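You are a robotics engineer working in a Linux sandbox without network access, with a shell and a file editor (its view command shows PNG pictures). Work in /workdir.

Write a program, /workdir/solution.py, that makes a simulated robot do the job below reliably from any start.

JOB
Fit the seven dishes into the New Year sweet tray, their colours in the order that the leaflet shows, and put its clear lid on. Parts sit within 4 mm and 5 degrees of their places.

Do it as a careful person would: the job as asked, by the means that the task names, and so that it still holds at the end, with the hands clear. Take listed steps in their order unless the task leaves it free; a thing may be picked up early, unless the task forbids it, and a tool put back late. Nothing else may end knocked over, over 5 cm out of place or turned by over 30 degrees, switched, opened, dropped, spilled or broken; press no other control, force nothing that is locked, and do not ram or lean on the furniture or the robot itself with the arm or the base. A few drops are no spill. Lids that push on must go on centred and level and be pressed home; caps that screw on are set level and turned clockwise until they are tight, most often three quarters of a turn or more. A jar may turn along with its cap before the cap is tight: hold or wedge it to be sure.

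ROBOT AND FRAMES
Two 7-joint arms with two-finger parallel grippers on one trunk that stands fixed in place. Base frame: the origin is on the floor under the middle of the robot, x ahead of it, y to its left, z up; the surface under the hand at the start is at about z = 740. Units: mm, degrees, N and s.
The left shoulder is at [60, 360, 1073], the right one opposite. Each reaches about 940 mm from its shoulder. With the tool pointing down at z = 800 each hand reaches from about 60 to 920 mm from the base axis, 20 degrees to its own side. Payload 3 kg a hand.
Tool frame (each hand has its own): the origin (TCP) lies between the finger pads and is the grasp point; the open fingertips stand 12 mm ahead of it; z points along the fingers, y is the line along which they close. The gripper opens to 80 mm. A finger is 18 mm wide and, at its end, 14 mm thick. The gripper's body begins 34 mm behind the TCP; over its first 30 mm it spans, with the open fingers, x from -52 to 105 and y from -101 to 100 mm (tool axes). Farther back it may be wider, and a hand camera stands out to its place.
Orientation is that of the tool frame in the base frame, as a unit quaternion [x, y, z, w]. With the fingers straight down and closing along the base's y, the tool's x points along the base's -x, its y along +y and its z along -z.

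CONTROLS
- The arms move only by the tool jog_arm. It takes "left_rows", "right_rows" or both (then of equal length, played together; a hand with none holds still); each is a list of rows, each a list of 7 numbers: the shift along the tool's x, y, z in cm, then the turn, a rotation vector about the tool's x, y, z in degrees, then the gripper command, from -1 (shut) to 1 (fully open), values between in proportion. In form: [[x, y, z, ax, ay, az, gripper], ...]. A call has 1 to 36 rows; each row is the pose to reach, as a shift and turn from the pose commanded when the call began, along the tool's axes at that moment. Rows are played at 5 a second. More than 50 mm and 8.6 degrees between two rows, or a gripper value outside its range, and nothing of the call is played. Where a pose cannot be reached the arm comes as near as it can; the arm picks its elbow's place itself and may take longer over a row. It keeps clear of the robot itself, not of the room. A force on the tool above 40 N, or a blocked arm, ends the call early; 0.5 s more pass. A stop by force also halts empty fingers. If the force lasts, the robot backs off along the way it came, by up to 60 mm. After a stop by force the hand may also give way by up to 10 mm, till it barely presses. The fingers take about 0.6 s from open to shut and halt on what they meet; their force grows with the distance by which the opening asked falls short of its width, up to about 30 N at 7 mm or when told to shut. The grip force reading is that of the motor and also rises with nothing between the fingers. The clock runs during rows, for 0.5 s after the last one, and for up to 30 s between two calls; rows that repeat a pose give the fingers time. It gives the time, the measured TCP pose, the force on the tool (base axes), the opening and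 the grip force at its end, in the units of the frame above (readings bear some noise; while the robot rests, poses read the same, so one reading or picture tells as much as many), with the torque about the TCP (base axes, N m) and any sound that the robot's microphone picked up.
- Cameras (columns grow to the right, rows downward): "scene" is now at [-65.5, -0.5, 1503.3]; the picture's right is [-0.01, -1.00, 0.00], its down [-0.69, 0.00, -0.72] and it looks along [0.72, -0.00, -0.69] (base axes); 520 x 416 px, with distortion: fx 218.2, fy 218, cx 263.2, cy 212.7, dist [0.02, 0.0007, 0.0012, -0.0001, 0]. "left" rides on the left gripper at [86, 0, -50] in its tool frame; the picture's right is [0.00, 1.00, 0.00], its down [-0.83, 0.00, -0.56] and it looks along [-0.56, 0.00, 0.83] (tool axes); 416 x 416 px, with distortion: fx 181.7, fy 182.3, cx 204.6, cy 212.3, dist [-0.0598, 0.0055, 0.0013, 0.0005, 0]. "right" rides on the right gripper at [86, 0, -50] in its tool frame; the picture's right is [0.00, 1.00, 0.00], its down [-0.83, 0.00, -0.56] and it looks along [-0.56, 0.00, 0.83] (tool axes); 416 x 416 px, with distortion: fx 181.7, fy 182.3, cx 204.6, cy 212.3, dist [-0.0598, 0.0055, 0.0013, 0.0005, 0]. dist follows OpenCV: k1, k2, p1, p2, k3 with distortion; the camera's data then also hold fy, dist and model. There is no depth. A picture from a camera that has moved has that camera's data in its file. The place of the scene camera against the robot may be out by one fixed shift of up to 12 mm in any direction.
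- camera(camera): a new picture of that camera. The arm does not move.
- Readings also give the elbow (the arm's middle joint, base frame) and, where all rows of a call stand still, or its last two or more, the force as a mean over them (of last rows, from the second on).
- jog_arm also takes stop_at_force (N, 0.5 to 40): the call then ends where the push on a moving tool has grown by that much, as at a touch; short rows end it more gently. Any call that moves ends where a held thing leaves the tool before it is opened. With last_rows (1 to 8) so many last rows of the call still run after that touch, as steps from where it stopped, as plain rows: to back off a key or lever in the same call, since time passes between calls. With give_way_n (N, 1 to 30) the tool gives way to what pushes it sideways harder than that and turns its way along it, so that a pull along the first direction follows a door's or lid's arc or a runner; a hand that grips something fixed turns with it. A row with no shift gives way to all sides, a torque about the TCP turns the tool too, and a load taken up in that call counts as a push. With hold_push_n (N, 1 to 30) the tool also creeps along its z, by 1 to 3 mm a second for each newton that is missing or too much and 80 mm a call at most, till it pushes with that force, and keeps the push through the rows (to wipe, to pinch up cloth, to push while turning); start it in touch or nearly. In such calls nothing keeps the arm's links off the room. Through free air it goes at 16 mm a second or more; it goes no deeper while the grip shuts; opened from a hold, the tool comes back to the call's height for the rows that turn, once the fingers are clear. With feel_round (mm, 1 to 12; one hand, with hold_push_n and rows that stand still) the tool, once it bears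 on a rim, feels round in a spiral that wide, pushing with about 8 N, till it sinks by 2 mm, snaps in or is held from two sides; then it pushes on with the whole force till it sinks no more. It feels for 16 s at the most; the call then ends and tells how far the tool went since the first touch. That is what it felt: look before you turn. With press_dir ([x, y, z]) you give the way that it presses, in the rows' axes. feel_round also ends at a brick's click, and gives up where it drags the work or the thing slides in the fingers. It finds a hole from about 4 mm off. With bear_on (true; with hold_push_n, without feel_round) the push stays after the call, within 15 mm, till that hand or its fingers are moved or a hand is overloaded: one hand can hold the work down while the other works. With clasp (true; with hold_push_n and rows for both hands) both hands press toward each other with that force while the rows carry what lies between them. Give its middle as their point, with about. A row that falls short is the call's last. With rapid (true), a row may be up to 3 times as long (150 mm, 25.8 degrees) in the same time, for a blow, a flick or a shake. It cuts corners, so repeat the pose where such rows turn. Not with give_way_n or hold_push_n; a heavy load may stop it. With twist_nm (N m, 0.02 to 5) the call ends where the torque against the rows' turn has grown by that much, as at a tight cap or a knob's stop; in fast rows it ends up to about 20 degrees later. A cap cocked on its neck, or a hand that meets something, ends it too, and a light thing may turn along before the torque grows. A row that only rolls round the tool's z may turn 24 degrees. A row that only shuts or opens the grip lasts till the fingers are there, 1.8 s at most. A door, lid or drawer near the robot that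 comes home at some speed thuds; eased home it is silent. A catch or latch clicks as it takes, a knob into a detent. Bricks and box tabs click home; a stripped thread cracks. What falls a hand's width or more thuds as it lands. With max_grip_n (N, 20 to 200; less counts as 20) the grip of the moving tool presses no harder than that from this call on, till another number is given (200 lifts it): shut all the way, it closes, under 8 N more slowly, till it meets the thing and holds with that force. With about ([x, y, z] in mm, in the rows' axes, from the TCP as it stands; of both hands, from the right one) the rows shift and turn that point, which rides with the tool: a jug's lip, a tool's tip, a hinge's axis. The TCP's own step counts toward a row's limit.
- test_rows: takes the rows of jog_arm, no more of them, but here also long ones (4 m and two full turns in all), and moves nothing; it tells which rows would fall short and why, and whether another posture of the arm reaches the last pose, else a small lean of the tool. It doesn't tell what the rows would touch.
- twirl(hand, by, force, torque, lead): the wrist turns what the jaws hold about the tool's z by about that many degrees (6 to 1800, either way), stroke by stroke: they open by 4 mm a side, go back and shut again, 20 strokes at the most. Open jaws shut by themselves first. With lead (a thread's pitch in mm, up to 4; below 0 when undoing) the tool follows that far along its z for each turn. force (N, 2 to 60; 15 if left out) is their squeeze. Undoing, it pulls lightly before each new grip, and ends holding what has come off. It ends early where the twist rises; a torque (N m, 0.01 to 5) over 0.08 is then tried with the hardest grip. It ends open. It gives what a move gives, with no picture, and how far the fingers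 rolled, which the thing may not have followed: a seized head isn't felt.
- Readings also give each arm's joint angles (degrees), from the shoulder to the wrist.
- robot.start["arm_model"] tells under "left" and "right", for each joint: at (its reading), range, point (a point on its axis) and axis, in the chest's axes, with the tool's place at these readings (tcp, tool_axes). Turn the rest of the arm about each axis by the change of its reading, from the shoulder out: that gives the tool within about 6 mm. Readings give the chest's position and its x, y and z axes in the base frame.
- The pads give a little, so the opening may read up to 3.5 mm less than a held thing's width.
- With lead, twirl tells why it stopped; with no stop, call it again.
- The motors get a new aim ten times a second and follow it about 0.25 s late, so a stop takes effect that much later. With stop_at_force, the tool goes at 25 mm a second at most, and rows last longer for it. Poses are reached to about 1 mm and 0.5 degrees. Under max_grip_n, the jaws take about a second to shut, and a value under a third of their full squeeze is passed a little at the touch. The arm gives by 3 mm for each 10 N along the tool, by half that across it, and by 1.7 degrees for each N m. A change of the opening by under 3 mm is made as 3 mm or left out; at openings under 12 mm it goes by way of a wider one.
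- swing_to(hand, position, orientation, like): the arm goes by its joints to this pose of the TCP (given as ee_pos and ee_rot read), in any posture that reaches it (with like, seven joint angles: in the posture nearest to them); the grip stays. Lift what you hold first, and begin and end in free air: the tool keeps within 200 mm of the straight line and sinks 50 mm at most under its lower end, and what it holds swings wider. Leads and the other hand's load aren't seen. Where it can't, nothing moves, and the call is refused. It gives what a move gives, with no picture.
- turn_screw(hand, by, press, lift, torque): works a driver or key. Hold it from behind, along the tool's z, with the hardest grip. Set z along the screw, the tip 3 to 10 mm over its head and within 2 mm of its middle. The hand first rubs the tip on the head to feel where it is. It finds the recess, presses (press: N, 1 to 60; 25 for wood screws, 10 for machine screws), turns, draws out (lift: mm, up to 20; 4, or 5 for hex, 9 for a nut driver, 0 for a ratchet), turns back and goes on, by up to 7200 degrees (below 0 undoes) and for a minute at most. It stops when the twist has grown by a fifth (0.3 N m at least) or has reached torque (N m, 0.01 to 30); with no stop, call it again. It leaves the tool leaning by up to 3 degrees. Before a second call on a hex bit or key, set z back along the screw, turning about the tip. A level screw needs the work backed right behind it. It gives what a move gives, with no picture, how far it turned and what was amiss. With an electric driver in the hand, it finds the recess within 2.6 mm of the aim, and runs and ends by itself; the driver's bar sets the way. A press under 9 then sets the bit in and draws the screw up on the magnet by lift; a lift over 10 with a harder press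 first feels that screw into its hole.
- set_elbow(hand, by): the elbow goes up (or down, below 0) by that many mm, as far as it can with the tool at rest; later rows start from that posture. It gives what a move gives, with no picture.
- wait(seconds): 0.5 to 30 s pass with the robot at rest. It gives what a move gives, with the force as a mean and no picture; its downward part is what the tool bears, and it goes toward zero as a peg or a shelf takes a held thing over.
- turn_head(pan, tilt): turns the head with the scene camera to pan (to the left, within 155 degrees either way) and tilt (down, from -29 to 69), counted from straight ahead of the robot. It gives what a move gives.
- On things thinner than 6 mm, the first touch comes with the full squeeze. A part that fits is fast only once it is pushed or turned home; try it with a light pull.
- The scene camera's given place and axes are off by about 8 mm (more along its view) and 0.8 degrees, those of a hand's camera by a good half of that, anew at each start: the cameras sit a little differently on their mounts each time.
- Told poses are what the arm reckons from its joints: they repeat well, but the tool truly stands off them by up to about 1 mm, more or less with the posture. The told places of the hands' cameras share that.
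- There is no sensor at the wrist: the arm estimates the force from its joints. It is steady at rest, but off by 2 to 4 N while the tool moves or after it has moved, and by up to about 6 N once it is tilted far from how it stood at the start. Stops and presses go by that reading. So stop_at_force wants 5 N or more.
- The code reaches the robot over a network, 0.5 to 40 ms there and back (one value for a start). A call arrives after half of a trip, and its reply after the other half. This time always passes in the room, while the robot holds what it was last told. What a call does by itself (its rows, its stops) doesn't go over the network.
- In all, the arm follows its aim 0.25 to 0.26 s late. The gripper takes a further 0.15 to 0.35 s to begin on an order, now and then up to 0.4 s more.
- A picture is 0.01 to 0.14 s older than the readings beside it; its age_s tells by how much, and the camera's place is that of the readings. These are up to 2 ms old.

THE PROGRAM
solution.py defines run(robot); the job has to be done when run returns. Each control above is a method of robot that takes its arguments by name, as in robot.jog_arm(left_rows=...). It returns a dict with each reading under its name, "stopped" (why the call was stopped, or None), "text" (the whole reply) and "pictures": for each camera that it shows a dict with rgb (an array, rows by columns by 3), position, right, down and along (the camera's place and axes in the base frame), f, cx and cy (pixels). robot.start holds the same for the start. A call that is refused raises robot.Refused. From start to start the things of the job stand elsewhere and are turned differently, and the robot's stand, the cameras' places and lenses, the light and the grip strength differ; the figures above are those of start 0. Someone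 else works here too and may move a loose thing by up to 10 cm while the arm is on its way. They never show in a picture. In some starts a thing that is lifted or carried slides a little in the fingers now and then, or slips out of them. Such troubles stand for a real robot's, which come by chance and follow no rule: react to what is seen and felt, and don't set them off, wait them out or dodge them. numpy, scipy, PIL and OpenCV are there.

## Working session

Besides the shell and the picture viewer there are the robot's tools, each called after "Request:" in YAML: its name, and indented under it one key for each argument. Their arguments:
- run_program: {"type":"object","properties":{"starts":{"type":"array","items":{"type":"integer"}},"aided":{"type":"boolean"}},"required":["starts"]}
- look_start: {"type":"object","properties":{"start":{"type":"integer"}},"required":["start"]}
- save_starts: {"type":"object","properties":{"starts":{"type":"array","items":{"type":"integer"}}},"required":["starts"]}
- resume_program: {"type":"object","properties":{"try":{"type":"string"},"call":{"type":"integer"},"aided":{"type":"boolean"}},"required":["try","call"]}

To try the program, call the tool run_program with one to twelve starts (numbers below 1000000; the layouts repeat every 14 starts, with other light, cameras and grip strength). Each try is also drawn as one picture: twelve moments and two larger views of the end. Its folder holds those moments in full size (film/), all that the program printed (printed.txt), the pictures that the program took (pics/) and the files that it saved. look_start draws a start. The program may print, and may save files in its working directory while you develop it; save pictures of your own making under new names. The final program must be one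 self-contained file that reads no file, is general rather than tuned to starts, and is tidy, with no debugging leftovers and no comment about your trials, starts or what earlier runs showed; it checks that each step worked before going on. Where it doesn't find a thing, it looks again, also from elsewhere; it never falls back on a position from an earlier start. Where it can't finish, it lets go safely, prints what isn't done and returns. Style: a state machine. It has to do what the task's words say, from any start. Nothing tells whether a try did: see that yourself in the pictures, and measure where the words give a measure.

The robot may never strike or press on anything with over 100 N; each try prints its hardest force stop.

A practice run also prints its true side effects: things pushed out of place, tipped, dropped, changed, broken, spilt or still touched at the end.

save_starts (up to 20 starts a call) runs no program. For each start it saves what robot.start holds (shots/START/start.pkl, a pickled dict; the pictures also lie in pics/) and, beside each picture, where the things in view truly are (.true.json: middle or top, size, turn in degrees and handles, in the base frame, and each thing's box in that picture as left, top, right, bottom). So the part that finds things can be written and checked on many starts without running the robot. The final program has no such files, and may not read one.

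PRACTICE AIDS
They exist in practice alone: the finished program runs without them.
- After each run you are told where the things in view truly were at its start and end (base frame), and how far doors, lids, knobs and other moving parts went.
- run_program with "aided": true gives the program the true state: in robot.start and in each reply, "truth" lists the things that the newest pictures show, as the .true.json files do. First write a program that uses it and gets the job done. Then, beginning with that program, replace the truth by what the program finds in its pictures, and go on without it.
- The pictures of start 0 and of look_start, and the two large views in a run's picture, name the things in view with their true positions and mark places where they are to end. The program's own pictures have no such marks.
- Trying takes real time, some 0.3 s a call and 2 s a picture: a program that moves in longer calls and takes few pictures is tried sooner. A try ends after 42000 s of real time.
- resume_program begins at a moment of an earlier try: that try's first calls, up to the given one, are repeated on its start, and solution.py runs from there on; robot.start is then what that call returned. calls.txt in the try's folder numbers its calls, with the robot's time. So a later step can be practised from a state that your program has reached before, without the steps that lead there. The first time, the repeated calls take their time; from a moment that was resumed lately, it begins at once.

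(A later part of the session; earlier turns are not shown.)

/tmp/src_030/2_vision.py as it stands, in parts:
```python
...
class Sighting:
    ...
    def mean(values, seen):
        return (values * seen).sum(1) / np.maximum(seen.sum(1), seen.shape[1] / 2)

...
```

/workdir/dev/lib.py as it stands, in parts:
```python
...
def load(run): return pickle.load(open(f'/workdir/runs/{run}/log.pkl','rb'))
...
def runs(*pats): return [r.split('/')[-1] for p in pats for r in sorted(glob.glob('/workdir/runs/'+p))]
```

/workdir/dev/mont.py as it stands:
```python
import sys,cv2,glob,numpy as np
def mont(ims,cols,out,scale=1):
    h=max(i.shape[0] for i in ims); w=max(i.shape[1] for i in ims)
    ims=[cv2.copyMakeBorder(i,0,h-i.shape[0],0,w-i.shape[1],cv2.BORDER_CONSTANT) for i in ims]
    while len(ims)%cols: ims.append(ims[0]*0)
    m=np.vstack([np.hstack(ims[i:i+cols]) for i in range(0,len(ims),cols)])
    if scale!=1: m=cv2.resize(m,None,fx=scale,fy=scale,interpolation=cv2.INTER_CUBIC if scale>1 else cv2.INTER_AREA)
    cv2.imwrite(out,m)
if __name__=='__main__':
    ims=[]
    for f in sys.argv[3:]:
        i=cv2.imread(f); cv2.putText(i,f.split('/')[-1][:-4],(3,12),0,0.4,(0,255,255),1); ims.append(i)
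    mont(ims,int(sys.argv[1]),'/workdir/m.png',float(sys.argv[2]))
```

Request:
run_program:
  starts: [1000,1001,1002,1003,1004,1005,1006,1007,1008,1009,1010,1011]

```text
start 1000: the program ran to its end; ended at 494 s after 247 calls; force stops 0; side effects: none; picture: runs/030_start1000/film.png
truly, at the start (base frame, mm): lacquer sweet tray middle [794.0, -33.0, 751.0], turned -95.0 degrees; melon seed dish middle [651.0, 169.0, 756.0], turned -90.0 degrees; candied ginger dish middle [868.0, 284.0, 756.0], turned 72.0 degrees; sweet potato dish middle [614.0, -163.0, 756.0], turned 179.0 degrees; candied kumquat dish middle [818.0, 148.0, 756.0], turned -100.0 degrees; winter melon dish middle [673.0, 264.0, 756.0], turned 101.0 degrees; candied coconut dish middle [623.0, 77.0, 756.0], turned -2.0 degrees; tamarind dish middle [628.0, -401.0, 756.0], turned -69.0 degrees; clear tray lid middle [820.0, -332.0, 773.0], turned -97.0 degrees
truly, at the end (base frame, mm): lacquer sweet tray middle [753.0, -42.0, 751.0], turned -114.0 degrees; melon seed dish middle [727.0, -100.0, 765.0], turned -114.0 degrees; candied ginger dish middle [790.0, -93.0, 765.0], turned -54.0 degrees; sweet potato dish middle [817.0, -34.0, 765.0], turned 5.0 degrees; candied kumquat dish middle [779.0, 17.0, 765.0], turned 65.0 degrees; winter melon dish middle [716.0, 11.0, 765.0], turned 126.0 degrees; candied coconut dish middle [690.0, -47.0, 765.0], turned -175.0 degrees; tamarind dish middle [753.0, -41.0, 765.0], turned -55.0 degrees; clear tray lid middle [754.0, -41.0, 782.0], turned -91.0 degrees
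The seven dishes sit in the tray in the leaflet's order, and the lid is on.

start 1001: the program ran to its end; ended at 454 s after 225 calls; force stops 0; side effects: none; picture: runs/030_start1001/film.png
truly, at the start (base frame, mm): lacquer sweet tray middle [812.0, -84.0, 751.0], turned -92.0 degrees; melon seed dish middle [620.0, 142.0, 756.0], turned -88.0 degrees; candied ginger dish middle [924.0, 252.0, 756.0], turned 70.0 degrees; sweet potato dish middle [598.0, -198.0, 756.0], turned -174.0 degrees; candied kumquat dish middle [734.0, 133.0, 756.0], turned -77.0 degrees; winter melon dish middle [786.0, 278.0, 756.0], turned 75.0 degrees; candied coconut dish middle [609.0, -56.0, 756.0], turned -6.0 degrees; tamarind dish middle [622.0, -318.0, 756.0], turned -65.0 degrees; clear tray lid middle [808.0, -358.0, 773.0], turned -79.0 degrees
truly, at the end (base frame, mm): lacquer sweet tray middle [771.0, -94.0, 751.0], turned -110.0 degrees; melon seed dish middle [750.0, -154.0, 765.0], turned -111.0 degrees; candied ginger dish middle [813.0, -143.0, 765.0], turned -50.0 degrees; sweet potato dish middle [834.0, -83.0, 765.0], turned 9.0 degrees; candied kumquat dish middle [793.0, -35.0, 765.0], turned 70.0 degrees; winter melon dish middle [730.0, -45.0, 765.0], turned 131.0 degrees; candied coconut dish middle [708.0, -105.0, 765.0], turned -170.0 degrees; tamarind dish middle [771.0, -95.0, 765.0], turned -50.0 degrees; clear tray lid middle [771.0, -95.0, 782.0], turned -69.0 degrees
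The seven dishes sit in the tray in the leaflet's order, and the lid is on.

start 1002: the program ran to its end; ended at 514 s after 268 calls; force stops 0; side effects: none; picture: runs/030_start1002/film.png
truly, at the start (base frame, mm): lacquer sweet tray middle [799.0, -45.0, 751.0], turned -92.0 degrees; melon seed dish middle [697.0, 161.0, 756.0], turned -83.0 degrees; candied ginger dish middle [872.0, 270.0, 756.0], turned 81.0 degrees; sweet potato dish middle [600.0, -192.0, 756.0], turned -153.0 degrees; candied kumquat dish middle [831.0, 141.0, 756.0], turned -126.0 degrees; winter melon dish middle [727.0, 279.0, 756.0], turned 114.0 degrees; candied coconut dish middle [623.0, 16.0, 756.0], turned 4.0 degrees; tamarind dish middle [600.0, -375.0, 756.0], turned -84.0 degrees; clear tray lid middle [815.0, -337.0, 773.0], turned -96.0 degrees
truly, at the end (base frame, mm): lacquer sweet tray middle [758.0, -55.0, 751.0], turned -112.0 degrees; melon seed dish middle [736.0, -115.0, 765.0], turned -111.0 degrees; candied ginger dish middle [798.0, -105.0, 765.0], turned -51.0 degrees; sweet potato dish middle [822.0, -44.0, 765.0], turned 9.0 degrees; candied kumquat dish middle [781.0, 5.0, 765.0], turned 70.0 degrees; winter melon dish middle [719.0, -5.0, 765.0], turned 129.0 degrees; candied coconut dish middle [695.0, -65.0, 765.0], turned -171.0 degrees; tamarind dish middle [758.0, -55.0, 765.0], turned -51.0 degrees; clear tray lid middle [758.0, -55.0, 782.0], turned -88.0 degrees
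The seven dishes sit in the tray in the leaflet's order, and the lid is on.

start 1003: the program ran to its end; ended at 448 s after 215 calls; force stops 0; side effects: none; picture: runs/030_start1003/film.png
truly, at the start (base frame, mm): lacquer sweet tray middle [814.0, -71.0, 751.0], turned -82.0 degrees; melon seed dish middle [643.0, 151.0, 756.0], turned -87.0 degrees; candied ginger dish middle [842.0, 289.0, 756.0], turned 87.0 degrees; sweet potato dish middle [636.0, -133.0, 756.0], turned -167.0 degrees; candied kumquat dish middle [847.0, 195.0, 756.0], turned -115.0 degrees; winter melon dish middle [692.0, 294.0, 756.0], turned 128.0 degrees; candied coconut dish middle [606.0, 13.0, 756.0], turned 4.0 degrees; tamarind dish middle [612.0, -354.0, 756.0], turned -62.0 degrees; clear tray lid middle [833.0, -378.0, 773.0], turned -87.0 degrees
truly, at the end (base frame, mm): lacquer sweet tray middle [775.0, -71.0, 751.0], turned -62.0 degrees; melon seed dish middle [806.0, -128.0, 765.0], turned -61.0 degrees; candied ginger dish middle [839.0, -73.0, 765.0], turned -2.0 degrees; sweet potato dish middle [809.0, -17.0, 765.0], turned 59.0 degrees; candied kumquat dish middle [745.0, -15.0, 765.0], turned 118.0 degrees; winter melon dish middle [712.0, -69.0, 765.0], turned 179.0 degrees; candied coconut dish middle [740.0, -125.0, 765.0], turned -122.0 degrees; tamarind dish middle [775.0, -71.0, 765.0], turned -62.0 degrees; clear tray lid middle [776.0, -72.0, 782.0], turned -89.0 degrees
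The seven dishes sit in the tray in the leaflet's order, and the lid is on.

start 1004: the program ran to its end; ended at 483 s after 241 calls; force stops 0; side effects: none; picture: runs/030_start1004/film.png
truly, at the start (base frame, mm): lacquer sweet tray middle [794.0, -94.0, 751.0], turned -93.0 degrees; melon seed dish middle [685.0, 161.0, 756.0], turned -79.0 degrees; candied ginger dish middle [858.0, 247.0, 756.0], turned 87.0 degrees; sweet potato dish middle [622.0, -249.0, 756.0], turned -171.0 degrees; candied kumquat dish middle [862.0, 104.0, 756.0], turned -90.0 degrees; winter melon dish middle [626.0, 278.0, 756.0], turned 107.0 degrees; candied coconut dish middle [624.0, -2.0, 756.0], turned -10.0 degrees; tamarind dish middle [635.0, -400.0, 756.0], turned -61.0 degrees; clear tray lid middle [814.0, -336.0, 773.0], turned -85.0 degrees
truly, at the end (base frame, mm): lacquer sweet tray middle [752.0, -83.0, 751.0], turned -112.0 degrees; melon seed dish middle [729.0, -143.0, 765.0], turned -112.0 degrees; candied ginger dish middle [793.0, -133.0, 765.0], turned -51.0 degrees; sweet potato dish middle [816.0, -72.0, 765.0], turned 9.0 degrees; candied kumquat dish middle [775.0, -24.0, 765.0], turned 69.0 degrees; winter melon dish middle [713.0, -33.0, 765.0], turned 129.0 degrees; candied coconut dish middle [689.0, -93.0, 765.0], turned -171.0 degrees; tamarind dish middle [753.0, -84.0, 765.0], turned -52.0 degrees; clear tray lid middle [753.0, -83.0, 782.0], turned -77.0 degrees
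The seven dishes sit in the tray in the leaflet's order, and the lid is on.

start 1005: the program ran to its end; ended at 427 s after 213 calls; force stops 0; side effects: none; picture: runs/030_start1005/film.png
truly, at the start (base frame, mm): lacquer sweet tray middle [791.0, -59.0, 751.0], turned -88.0 degrees; melon seed dish middle [714.0, 132.0, 756.0], turned -85.0 degrees; candied ginger dish middle [847.0, 283.0, 756.0], turned 111.0 degrees; sweet potato dish middle [618.0, -131.0, 756.0], turned -174.0 degrees; candied kumquat dish middle [848.0, 112.0, 756.0], turned -109.0 degrees; winter melon dish middle [705.0, 302.0, 756.0], turned 96.0 degrees; candied coconut dish middle [602.0, 95.0, 756.0], turned -4.0 degrees; tamarind dish middle [609.0, -319.0, 756.0], turned -73.0 degrees; clear tray lid middle [818.0, -359.0, 773.0], turned -88.0 degrees
truly, at the end (base frame, mm): lacquer sweet tray middle [752.0, -51.0, 751.0], turned -69.0 degrees; melon seed dish middle [777.0, -110.0, 765.0], turned -68.0 degrees; candied ginger dish middle [816.0, -59.0, 765.0], turned -8.0 degrees; sweet potato dish middle [793.0, -1.0, 765.0], turned 52.0 degrees; candied kumquat dish middle [727.0, 8.0, 765.0], turned 111.0 degrees; winter melon dish middle [689.0, -41.0, 765.0], turned 172.0 degrees; candied coconut dish middle [713.0, -102.0, 765.0], turned -129.0 degrees; tamarind dish middle [752.0, -51.0, 765.0], turned -69.0 degrees; clear tray lid middle [753.0, -50.0, 782.0], turned -96.0 degrees
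The seven dishes sit in the tray in the leaflet's order, and the lid is on.

start 1006: the program ran to its end; ended at 430 s after 213 calls; force stops 0; side effects: none; picture: runs/030_start1006/film.png
truly, at the start (base frame, mm): lacquer sweet tray middle [811.0, -68.0, 751.0], turned -87.0 degrees; melon seed dish middle [667.0, 153.0, 756.0], turned -81.0 degrees; candied ginger dish middle [859.0, 286.0, 756.0], turned 112.0 degrees; sweet potato dish middle [613.0, -116.0, 756.0], turned -168.0 degrees; candied kumquat dish middle [788.0, 104.0, 756.0], turned -94.0 degrees; winter melon dish middle [714.0, 261.0, 756.0], turned 126.0 degrees; candied coconut dish middle [624.0, 38.0, 756.0], turned 17.0 degrees; tamarind dish middle [594.0, -360.0, 756.0], turned -69.0 degrees; clear tray lid middle [808.0, -354.0, 773.0], turned -86.0 degrees
truly, at the end (base frame, mm): lacquer sweet tray middle [771.0, -62.0, 751.0], turned -67.0 degrees; melon seed dish middle [795.0, -121.0, 765.0], turned -68.0 degrees; candied ginger dish middle [835.0, -69.0, 765.0], turned -7.0 degrees; sweet potato dish middle [810.0, -11.0, 765.0], turned 53.0 degrees; candied kumquat dish middle [747.0, -2.0, 765.0], turned 112.0 degrees; winter melon dish middle [707.0, -54.0, 765.0], turned 173.0 degrees; candied coconut dish middle [731.0, -113.0, 765.0], turned -128.0 degrees; tamarind dish middle [771.0, -62.0, 765.0], turned -67.0 degrees; clear tray lid middle [772.0, -61.0, 782.0], turned -94.0 degrees
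The seven dishes sit in the tray in the leaflet's order, and the lid is on.

start 1007: the program ran to its end; ended at 437 s after 215 calls; force stops 0; side effects: none; picture: runs/030_start1007/film.png
truly, at the start (base frame, mm): lacquer sweet tray middle [805.0, -59.0, 751.0], turned -85.0 degrees; melon seed dish middle [674.0, 159.0, 756.0], turned -79.0 degrees; candied ginger dish middle [870.0, 255.0, 756.0], turned 99.0 degrees; sweet potato dish middle [607.0, -115.0, 756.0], turned -176.0 degrees; candied kumquat dish middle [802.0, 130.0, 756.0], turned -80.0 degrees; winter melon dish middle [648.0, 281.0, 756.0], turned 90.0 degrees; candied coconut dish middle [624.0, 28.0, 756.0], turned -5.0 degrees; tamarind dish middle [640.0, -337.0, 756.0], turned -82.0 degrees; clear tray lid middle [857.0, -344.0, 773.0], turned -65.0 degrees
truly, at the end (base frame, mm): lacquer sweet tray middle [764.0, -61.0, 751.0], turned -65.0 degrees; melon seed dish middle [791.0, -119.0, 765.0], turned -65.0 degrees; candied ginger dish middle [828.0, -66.0, 765.0], turned -5.0 degrees; sweet potato dish middle [801.0, -8.0, 765.0], turned 55.0 degrees; candied kumquat dish middle [737.0, -3.0, 765.0], turned 114.0 degrees; winter melon dish middle [701.0, -55.0, 765.0], turned 176.0 degrees; candied coconut dish middle [728.0, -113.0, 765.0], turned -125.0 degrees; tamarind dish middle [764.0, -61.0, 765.0], turned -65.0 degrees; clear tray lid middle [765.0, -61.0, 782.0], turned -71.0 degrees
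The seven dishes sit in the tray in the leaflet's order, and the lid is on.

start 1008: the program ran to its end; ended at 506 s after 256 calls; force stops 0; side effects: none; picture: runs/030_start1008/film.png
truly, at the start (base frame, mm): lacquer sweet tray middle [785.0, -29.0, 751.0], turned -92.0 degrees; melon seed dish middle [666.0, 147.0, 756.0], turned -104.0 degrees; candied ginger dish middle [898.0, 265.0, 756.0], turned 88.0 degrees; sweet potato dish middle [593.0, -174.0, 756.0], turned -159.0 degrees; candied kumquat dish middle [808.0, 147.0, 756.0], turned -89.0 degrees; winter melon dish middle [784.0, 315.0, 756.0], turned 117.0 degrees; candied coconut dish middle [605.0, -40.0, 756.0], turned 22.0 degrees; tamarind dish middle [604.0, -345.0, 756.0], turned -65.0 degrees; clear tray lid middle [820.0, -380.0, 773.0], turned -110.0 degrees
truly, at the end (base frame, mm): lacquer sweet tray middle [754.0, -30.0, 751.0], turned -71.0 degrees; melon seed dish middle [775.0, -91.0, 765.0], turned -72.0 degrees; candied ginger dish middle [816.0, -42.0, 765.0], turned -11.0 degrees; sweet potato dish middle [796.0, 17.0, 765.0], turned 50.0 degrees; candied kumquat dish middle [732.0, 30.0, 765.0], turned 109.0 degrees; winter melon dish middle [692.0, -18.0, 765.0], turned 169.0 degrees; candied coconut dish middle [713.0, -78.0, 765.0], turned -131.0 degrees; tamarind dish middle [754.0, -31.0, 765.0], turned -71.0 degrees; clear tray lid middle [754.0, -29.0, 782.0], turned -88.0 degrees
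The seven dishes sit in the tray in the leaflet's order, and the lid is on.

start 1009: the program ran to its end; ended at 458 s after 229 calls; force stops 0; side effects: none; picture: runs/030_start1009/film.png
truly, at the start (base frame, mm): lacquer sweet tray middle [781.0, -36.0, 751.0], turned -93.0 degrees; melon seed dish middle [719.0, 140.0, 756.0], turned -72.0 degrees; candied ginger dish middle [914.0, 280.0, 756.0], turned 66.0 degrees; sweet potato dish middle [651.0, -225.0, 756.0], turned -162.0 degrees; candied kumquat dish middle [845.0, 169.0, 756.0], turned -125.0 degrees; winter melon dish middle [704.0, 261.0, 756.0], turned 102.0 degrees; candied coconut dish middle [596.0, 36.0, 756.0], turned 20.0 degrees; tamarind dish middle [590.0, -334.0, 756.0], turned -78.0 degrees; clear tray lid middle [826.0, -325.0, 773.0], turned -90.0 degrees
truly, at the end (base frame, mm): lacquer sweet tray middle [741.0, -37.0, 751.0], turned -112.0 degrees; melon seed dish middle [717.0, -96.0, 765.0], turned -111.0 degrees; candied ginger dish middle [780.0, -88.0, 765.0], turned -52.0 degrees; sweet potato dish middle [805.0, -27.0, 765.0], turned 8.0 degrees; candied kumquat dish middle [766.0, 22.0, 765.0], turned 69.0 degrees; winter melon dish middle [702.0, 14.0, 765.0], turned 128.0 degrees; candied coconut dish middle [678.0, -46.0, 765.0], turned -172.0 degrees; tamarind dish middle [741.0, -37.0, 765.0], turned -51.0 degrees; clear tray lid middle [742.0, -36.0, 782.0], turned -81.0 degrees
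The seven dishes sit in the tray in the leaflet's order, and the lid is on.

start 1010: the program ran to its end; ended at 482 s after 237 calls; force stops 0; side effects: none; picture: runs/030_start1010/film.png
truly, at the start (base frame, mm): lacquer sweet tray middle [812.0, -75.0, 751.0], turned -80.0 degrees; melon seed dish middle [718.0, 113.0, 756.0], turned -102.0 degrees; candied ginger dish middle [855.0, 261.0, 756.0], turned 99.0 degrees; sweet potato dish middle [600.0, -211.0, 756.0], turned -163.0 degrees; candied kumquat dish middle [841.0, 104.0, 756.0], turned -86.0 degrees; winter melon dish middle [727.0, 240.0, 756.0], turned 74.0 degrees; candied coconut dish middle [624.0, -15.0, 756.0], turned -25.0 degrees; tamarind dish middle [616.0, -333.0, 756.0], turned -48.0 degrees; clear tray lid middle [830.0, -360.0, 773.0], turned -93.0 degrees
truly, at the end (base frame, mm): lacquer sweet tray middle [772.0, -67.0, 751.0], turned -64.0 degrees; melon seed dish middle [801.0, -125.0, 765.0], turned -64.0 degrees; candied ginger dish middle [836.0, -71.0, 765.0], turned -5.0 degrees; sweet potato dish middle [808.0, -14.0, 765.0], turned 56.0 degrees; candied kumquat dish middle [746.0, -9.0, 765.0], turned 116.0 degrees; winter melon dish middle [710.0, -62.0, 765.0], turned 176.0 degrees; candied coconut dish middle [737.0, -119.0, 765.0], turned -124.0 degrees; tamarind dish middle [773.0, -68.0, 765.0], turned -65.0 degrees; clear tray lid middle [774.0, -67.0, 782.0], turned -97.0 degrees
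The seven dishes sit in the tray in the leaflet's order, and the lid is on.

start 1011: the program ran to its end; ended at 527 s after 260 calls; force stops 0; side effects: none; picture: runs/030_start1011/film.png
truly, at the start (base frame, mm): lacquer sweet tray middle [799.0, -49.0, 751.0], turned -85.0 degrees; melon seed dish middle [706.0, 146.0, 756.0], turned -81.0 degrees; candied ginger dish middle [855.0, 266.0, 756.0], turned 81.0 degrees; sweet potato dish middle [617.0, -219.0, 756.0], turned 176.0 degrees; candied kumquat dish middle [821.0, 137.0, 756.0], turned -99.0 degrees; winter melon dish middle [733.0, 287.0, 756.0], turned 91.0 degrees; candied coconut dish middle [596.0, 13.0, 756.0], turned 4.0 degrees; tamarind dish middle [626.0, -344.0, 756.0], turned -68.0 degrees; clear tray lid middle [876.0, -361.0, 773.0], turned -54.0 degrees
truly, at the end (base frame, mm): lacquer sweet tray middle [760.0, -51.0, 751.0], turned -64.0 degrees; melon seed dish middle [789.0, -109.0, 765.0], turned -64.0 degrees; candied ginger dish middle [825.0, -56.0, 765.0], turned -4.0 degrees; sweet potato dish middle [796.0, 1.0, 765.0], turned 57.0 degrees; candied kumquat dish middle [733.0, 6.0, 765.0], turned 116.0 degrees; winter melon dish middle [696.0, -47.0, 765.0], turned 177.0 degrees; candied coconut dish middle [725.0, -104.0, 765.0], turned -123.0 degrees; tamarind dish middle [760.0, -52.0, 765.0], turned -64.0 degrees; clear tray lid middle [762.0, -52.0, 782.0], turned -61.0 degrees
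The seven dishes sit in the tray in the leaflet's order, and the lid is on.
```

```bash
cd /workdir/dev && python - <<'E'
import numpy as np
# tray; melon seed, ginger, sweet potato, kumquat, winter melon, coconut, tamarind; lid  (x y yaw), tray at the start
D={1000:"753 -42 -114 727 -100 -114 790 -93 -54 817 -34 5 779 17 65 716 11 126 690 -47 -175 753 -41 -55 754 -41 0 794 -33 -95",
1001:"771 -94 -110 750 -154 -111 813 -143 -50 834 -83 9 793 -35 70 730 -45 131 708 -105 -170 771 -95 -50 771 -95 0 812 -84 -92",
1002:"758 -55 -112 736 -115 -111 798 -105 -51 822 -44 9 781 5 70 719 -5 129 695 -65 -171 758 -55 -51 758 -55 0 799 -45 -92",
1003:"775 -71 -62 806 -128 -61 839 -73 -2 809 -17 59 745 -15 118 712 -69 179 740 -125 -122 775 -71 -62 776 -72 0 814 -71 -82",
1004:"752 -83 -112 729 -143 -112 793 -133 -51 816 -72 9 775 -24 69 713 -33 129 689 -93 -171 753 -84 -52 753 -83 0 794 -94 -93",
1005:"752 -51 -69 777 -110 -68 816 -59 -8 793 -1 52 727 8 111 689 -41 172 713 -102 -129 752 -51 -69 753 -50 0 791 -59 -88",
1006:"771 -62 -67 795 -121 -68 835 -69 -7 810 -11 53 747 -2 112 707 -54 173 731 -113 -128 771 -62 -67 772 -61 0 811 -68 -87",
1007:"764 -61 -65 791 -119 -65 828 -66 -5 801 -8 55 737 -3 114 701 -55 176 728 -113 -125 764 -61 -65 765 -61 0 805 -59 -85",
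1008:"754 -30 -71 775 -91 -72 816 -42 -11 796 17 50 732 30 109 692 -18 169 713 -78 -131 754 -31 -71 754 -29 0 785 -29 -92",
1009:"741 -37 -112 717 -96 -111 780 -88 -52 805 -27 8 766 22 69 702 14 128 678 -46 -172 741 -37 -51 742 -36 0 781 -36 -93",
1010:"772 -67 -64 801 -125 -64 836 -71 -5 808 -14 56 746 -9 116 710 -62 176 737 -119 -124 773 -68 -65 774 -67 0 812 -75 -80",
1011:"760 -51 -64 789 -109 -64 825 -56 -4 796 1 57 733 6 116 696 -47 177 725 -104 -123 760 -52 -64 762 -52 0 799 -49 -85"}
w=lambda a,p:abs((a+p/2)%p-p/2)
for s,t in D.items():
    A=np.array(t.split(),float).reshape(-1,3); T=A[0]; e=[];a=[]
    for i in range(6):
        y=T[2]+60*i; e.append(np.hypot(*(A[1+i,:2]-T[:2]-64*np.array([np.cos(np.radians(y)),np.sin(np.radians(y))])))); a.append(w(A[1+i,2]-y,360))
    e.append(np.hypot(*(A[7,:2]-T[:2]))); a.append(w(A[7,2]-T[2],60))
    print(s,'dishes %.1f mm %.0f deg'%(max(e),max(a)),'| lid %.1f mm'%np.hypot(*(A[8,:2]-T[:2])),'| tray slid %.0f mm, turned %.0f'%(np.hypot(*(A[9,:2]-T[:2])),abs(A[9,2]-T[2])))
E
ls ../runs/030_start1002/pics | head -6; cat ../runs/030_start1002/pics/$(ls ../runs/030_start1002/pics | grep json | sed -n 20p) | tr -d ' \n' | cut -c1-500; echo; cmp ../solution.py ../runs/030_start1011/solution.py && echo same file
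```

```text
1000 dishes 1.8 mm 1 deg | lid 1.4 mm | tray slid 42 mm, turned 19
1001 dishes 1.1 mm 1 deg | lid 1.0 mm | tray slid 42 mm, turned 18
1002 dishes 2.2 mm 2 deg | lid 0.0 mm | tray slid 42 mm, turned 20
1003 dishes 1.1 mm 1 deg | lid 1.4 mm | tray slid 39 mm, turned 20
1004 dishes 2.2 mm 1 deg | lid 1.0 mm | tray slid 43 mm, turned 19
1005 dishes 2.2 mm 1 deg | lid 1.4 mm | tray slid 40 mm, turned 19
1006 dishes 1.5 mm 1 deg | lid 1.4 mm | tray slid 40 mm, turned 20
1007 dishes 0.9 mm 1 deg | lid 1.0 mm | tray slid 41 mm, turned 20
1008 dishes 1.3 mm 1 deg | lid 1.0 mm | tray slid 31 mm, turned 21
1009 dishes 1.3 mm 1 deg | lid 1.4 mm | tray slid 40 mm, turned 19
1010 dishes 2.1 mm 1 deg | lid 2.0 mm | tray slid 41 mm, turned 16
1011 dishes 1.3 mm 1 deg | lid 2.2 mm | tray slid 39 mm, turned 21
000_left.json
000_left.png
000_right.json
000_right.png
000_scene.json
000_scene.png
{"position":[671.6,-142.8,903.1],"right":[-0.9916,-0.1294,-0.007],"down":[-0.121,0.9056,0.4064],"along":[-0.0461,0.4038,-0.9137],"f":181.7,"cx":204.6,"cy":212.3,"fy":182.3,"dist":[-0.0598,0.0055,0.0013,0.0005,0],"model":"radial","age_s":0.049}

same file
```

View /workdir/runs/030_start1002/film.png

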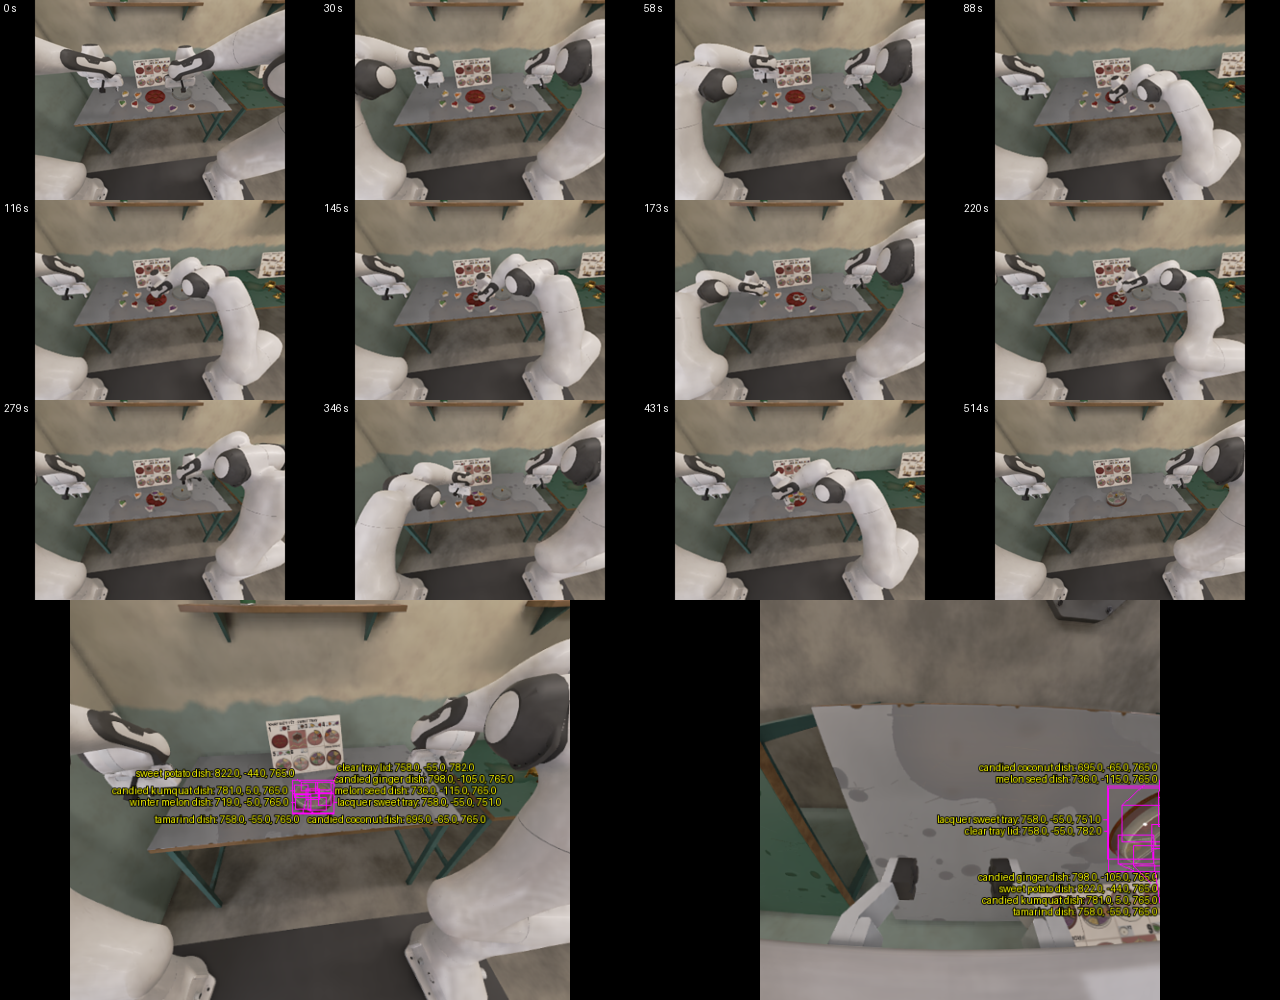

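```bash
cd /workdir/dev && cat > t30.py <<'E'
# slips and missed grips from calls.txt: a check picture follows let_go (jogs of ~1.9 s and ~1.3 s)
import glob,re,json,numpy as np,cv2
for run in sorted(glob.glob('/workdir/runs/029*')+glob.glob('/workdir/runs/030*')):
    C=[(float(l.split()[1]),l.split()[3]) for l in open(run+'/calls.txt') if re.match(r'\d+ ',l)]
    gaps=[];cur=[];t=0
    for tt,n in C:
        if n=='camera': gaps.append(cur); cur=[]
        else: cur.append(tt-t)
        t=tt
    check=lambda g:len(g)>=5 and abs(g[-1]-1.35)<.2 and abs(g[-2]-1.95)<.2
    grip=lambda g:len(g)>=5 and abs(g[1]-2.55)<.25
    ev=[g for g in gaps if check(g) and grip(g)]
    draws=[g for g in ev if len(g)>=7 and g[3]>3.5]; miss=[g for g in ev if len(g)<=6]; slips=[g for g in ev if g not in draws and g not in miss]
    known=re.findall(r"'drop': (\d+).*'nogrip': (\d+)",open(run+'/printed.txt').read())
    print(run.split('/')[-1],'draws',len(draws),'slips',len(slips),'missed',len(miss),known)
ims=[]
for run in sorted(glob.glob('/workdir/runs/030*')):
    f=sorted(glob.glob(run+'/pics/*.png'),key=lambda p:int(p.split('/')[-1].split('_')[0]))[-1]
    im=cv2.resize(cv2.imread(f)[20:340,48:368],(320,320)); cv2.putText(im,run[-4:],(5,20),0,.6,(255,255,0),2); ims.append(im)
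cv2.imwrite('../m.png',np.vstack([np.hstack(ims[i:i+4]) for i in(0,4,8)]))
E
python t30.py
```

```text
029_start200 draws 1 slips 2 missed 1 [('0', '1')]
029_start201 draws 0 slips 3 missed 1 [('3', '1')]
029_start202 draws 1 slips 3 missed 1 [('2', '1')]
029_start203 draws 1 slips 1 missed 0 [('1', '0')]
029_start204 draws 0 slips 3 missed 0 [('2', '0')]
029_start205 draws 0 slips 2 missed 0 [('2', '0')]
029_start206 draws 0 slips 5 missed 0 [('2', '0')]
029_start207 draws 0 slips 2 missed 0 [('0', '0')]
029_start208 draws 0 slips 0 missed 0 [('0', '0')]
029_start209 draws 1 slips 1 missed 0 [('0', '0')]
029_start210 draws 1 slips 4 missed 0 [('2', '0')]
029_start211 draws 0 slips 1 missed 0 [('0', '1')]
030_start1000 draws 1 slips 3 missed 1 []
030_start1001 draws 2 slips 2 missed 0 []
030_start1002 draws 1 slips 4 missed 1 []
030_start1003 draws 0 slips 2 missed 0 []
030_start1004 draws 0 slips 1 missed 1 []
030_start1005 draws 0 slips 2 missed 0 []
030_start1006 draws 0 slips 3 missed 0 []
030_start1007 draws 1 slips 0 missed 0 []
030_start1008 draws 0 slips 4 missed 0 []
030_start1009 draws 0 slips 2 missed 0 []
030_start1010 draws 0 slips 1 missed 0 []
030_start1011 draws 1 slips 1 missed 1 []
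```

View /workdir/m.png

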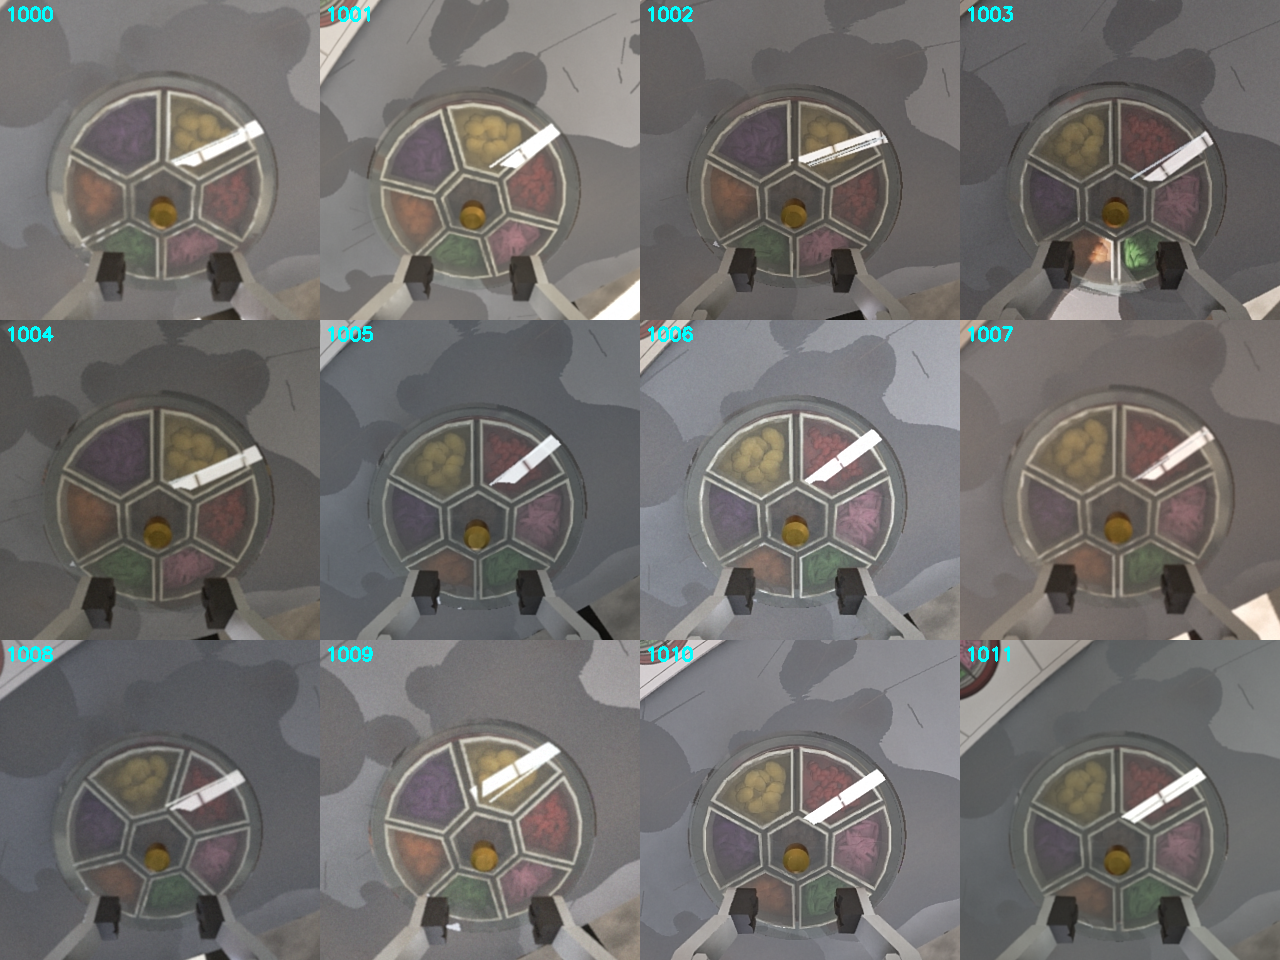

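```bash
cd /workdir/dev && cat > t31.py <<'E'
# slips and missed grips, by the finger opening that each picture shows (learnt on the traced runs 028)
from lib import *
import re
def feat(rgb):
    g=cv2.GaussianBlur(np.float32(rgb).mean(2),(0,0),1.5)[255:345,110:300]; e=np.hypot(cv2.Sobel(g,5,1,0),cv2.Sobel(g,5,0,1))/(g+20)
    v=cv2.resize(np.minimum(e,.6),None,fx=.5,fy=.5,interpolation=cv2.INTER_AREA).ravel(); v-=v.mean(); return v/np.linalg.norm(v)
kind=lambda e:'H' if e['state']=='align' else 'W' if e['opening']>70 else 'T' if e['part']=='the tray' else 'O'
X=[(feat(e['data']['rgb']),kind(e)) for r in runs('028*','020*') for e in load(r)]; F=np.array([x[0] for x in X])
for run in runs('029*','030*'):
    d='/workdir/runs/'+run; C=[l.split()[3] for l in open(d+'/calls.txt') if re.match(r'\d+ ',l)]
    gaps=[len(g.split()) for g in ' '.join(C).split('camera')]
    files=[f for f in sorted(glob.glob(d+'/pics/*.png')) if not f.split('/')[-1].startswith('000') and 'scene' not in f]
    K=''.join(X[(F@feat(cv2.imread(f))).argmax()][1] for f in files)
    slips=miss=0; state='free'
    for k,g in zip(K,gaps):
        if k=='W': state='free'
        elif k=='H': state='held'
        elif state=='held': state='free'
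        elif state=='looked' and g>=6: miss+=g==6; slips+=g>6 and k!='T'; state='free'
        else: state='looked'
    print(run,'slips',slips,'missed',miss,re.findall(r"'drop': (\d+).*'nogrip': (\d+)",open(d+'/printed.txt').read()),re.sub('W+','W',K))
E
OMP_NUM_THREADS=1 python t31.py
```

```text
029_start200 slips 0 missed 1 [('0', '1')] WTTOOOHOOHTOHOOHOOHOOHOOHOOHOWOHO
029_start201 slips 0 missed 0 [('3', '1')] WTTOHHOHOHHOHHOOHHOOHOOHHHHOOHHOHOOHOOHOOHOWOHO
029_start202 slips 2 missed 1 [('2', '1')] WOWTTOHOOOOHOOOOHOOHOOHOOHOTHOOHOOHOWOOOHOO
029_start203 slips 1 missed 0 [('1', '0')] WTTOHOOHOOOOHOOHHOOHOOHOOHOOHOWOOOHO
029_start204 slips 3 missed 0 [('2', '0')] WOOHHHOOHHOHOOOOHHOOHOOHOOOOHOHOOHWTTTHHT
029_start205 slips 3 missed 0 [('2', '0')] WTTOHOOHOOHOOHOOHOOOOHOOHHOOHOWOOOOO
029_start206 slips 3 missed 0 [('2', '0')] WTHOHOOHOOHOOHOOHHOOHOOOOHOOOOHOOHHOOHOWOOO
029_start207 slips 0 missed 0 [('0', '0')] WTTOHOOHOOHOOHOOHOOHOOHOOHOWOHO
029_start208 slips 2 missed 0 [('0', '0')] WOOOHOOHOOHOOHOOHOOHOOHOOHHOWOOO
029_start209 slips 0 missed 0 [('0', '0')] WTTOHOOHOOHOOHOOHOOHOOHOOHOWOHO
029_start210 slips 2 missed 0 [('2', '0')] WTHOHOOHOOHHOOOOHOOOOHOOHOOHOOHOWOHO
029_start211 slips 0 missed 1 [('0', '1')] WTTTTOHOOHOOHOOHOOHOOHOOHOOHOOHOWOHO
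030_start1000 slips 3 missed 1 [] WTTTTOHOOHOOOOHHOOHOOHOOOOHOOHOOHOWOOO
030_start1001 slips 3 missed 0 [] WTTOHOOHOOHHOOOOHOOHOOHHOOOOOHOWOOOO
030_start1002 slips 2 missed 1 [] WTTOHHOOHOOHOOHHOOHHOOOOOOHOOHHOOOOHOOHOWOHO
030_start1003 slips 0 missed 0 [] WOTOHOTHTOHOOHOOHOOHTOHOOHOWOHHO
030_start1004 slips 0 missed 1 [] WTTOHOOHOOHOOHOOHOOOWOHOTHOOHOOHOWOHO
030_start1005 slips 0 missed 0 [] WTTOHOOHHOOHOOHOOHOOHOOHOOHOWOHO
030_start1006 slips 0 missed 0 [] WTTOHOOHOOHOOHOOHOOHHOOHOOHOWOHO
030_start1007 slips 0 missed 0 [] WTTOHOOHTOHHOOHOOHOOHOOHOOHOWOOHO
030_start1008 slips 3 missed 0 [] WOTOHOOHOOOOOOHOOHOOHHOOHOOHOOHOOHOWOOOO
030_start1009 slips 0 missed 0 [] WTTOHOOHOOHOOHTOHOOHOOHOOHOHOOWOHO
030_start1010 slips 0 missed 0 [] WTTOHOOHOOHOOHOOHOOHOOHOOHOOHOWOHO
030_start1011 slips 2 missed 1 [] WTTOHHOOHOOHHOOOOHOOOOHOOHOOHOOHOOHOWOOO
```

```bash
cd /workdir && md5sum solution.py /tmp/final_030.py runs/030_*/solution.py 2>/dev/null; python3 -c "import ast;ast.parse(open('solution.py').read());print('parses')"; wc -l solution.py; grep -nE "open\(|truth|pickle|imwrite|\.save\(" solution.py | head; ls runs | tail -3
```

```text
ff55c8ac09ae1e92e3b4539747b06d8a  solution.py
ff55c8ac09ae1e92e3b4539747b06d8a  /tmp/final_030.py
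ff55c8ac09ae1e92e3b4539747b06d8a  runs/030_start1000/solution.py
ff55c8ac09ae1e92e3b4539747b06d8a  runs/030_start1001/solution.py
ff55c8ac09ae1e92e3b4539747b06d8a  runs/030_start1002/solution.py
ff55c8ac09ae1e92e3b4539747b06d8a  runs/030_start1003/solution.py
ff55c8ac09ae1e92e3b4539747b06d8a  runs/030_start1004/solution.py
ff55c8ac09ae1e92e3b4539747b06d8a  runs/030_start1005/solution.py
ff55c8ac09ae1e92e3b4539747b06d8a  runs/030_start1006/solution.py
ff55c8ac09ae1e92e3b4539747b06d8a  runs/030_start1007/solution.py
ff55c8ac09ae1e92e3b4539747b06d8a  runs/030_start1008/solution.py
ff55c8ac09ae1e92e3b4539747b06d8a  runs/030_start1009/solution.py
ff55c8ac09ae1e92e3b4539747b06d8a  runs/030_start1010/solution.py
ff55c8ac09ae1e92e3b4539747b06d8a  runs/030_start1011/solution.py
parses
1808 solution.py
030_start1009
030_start1010
030_start1011
```

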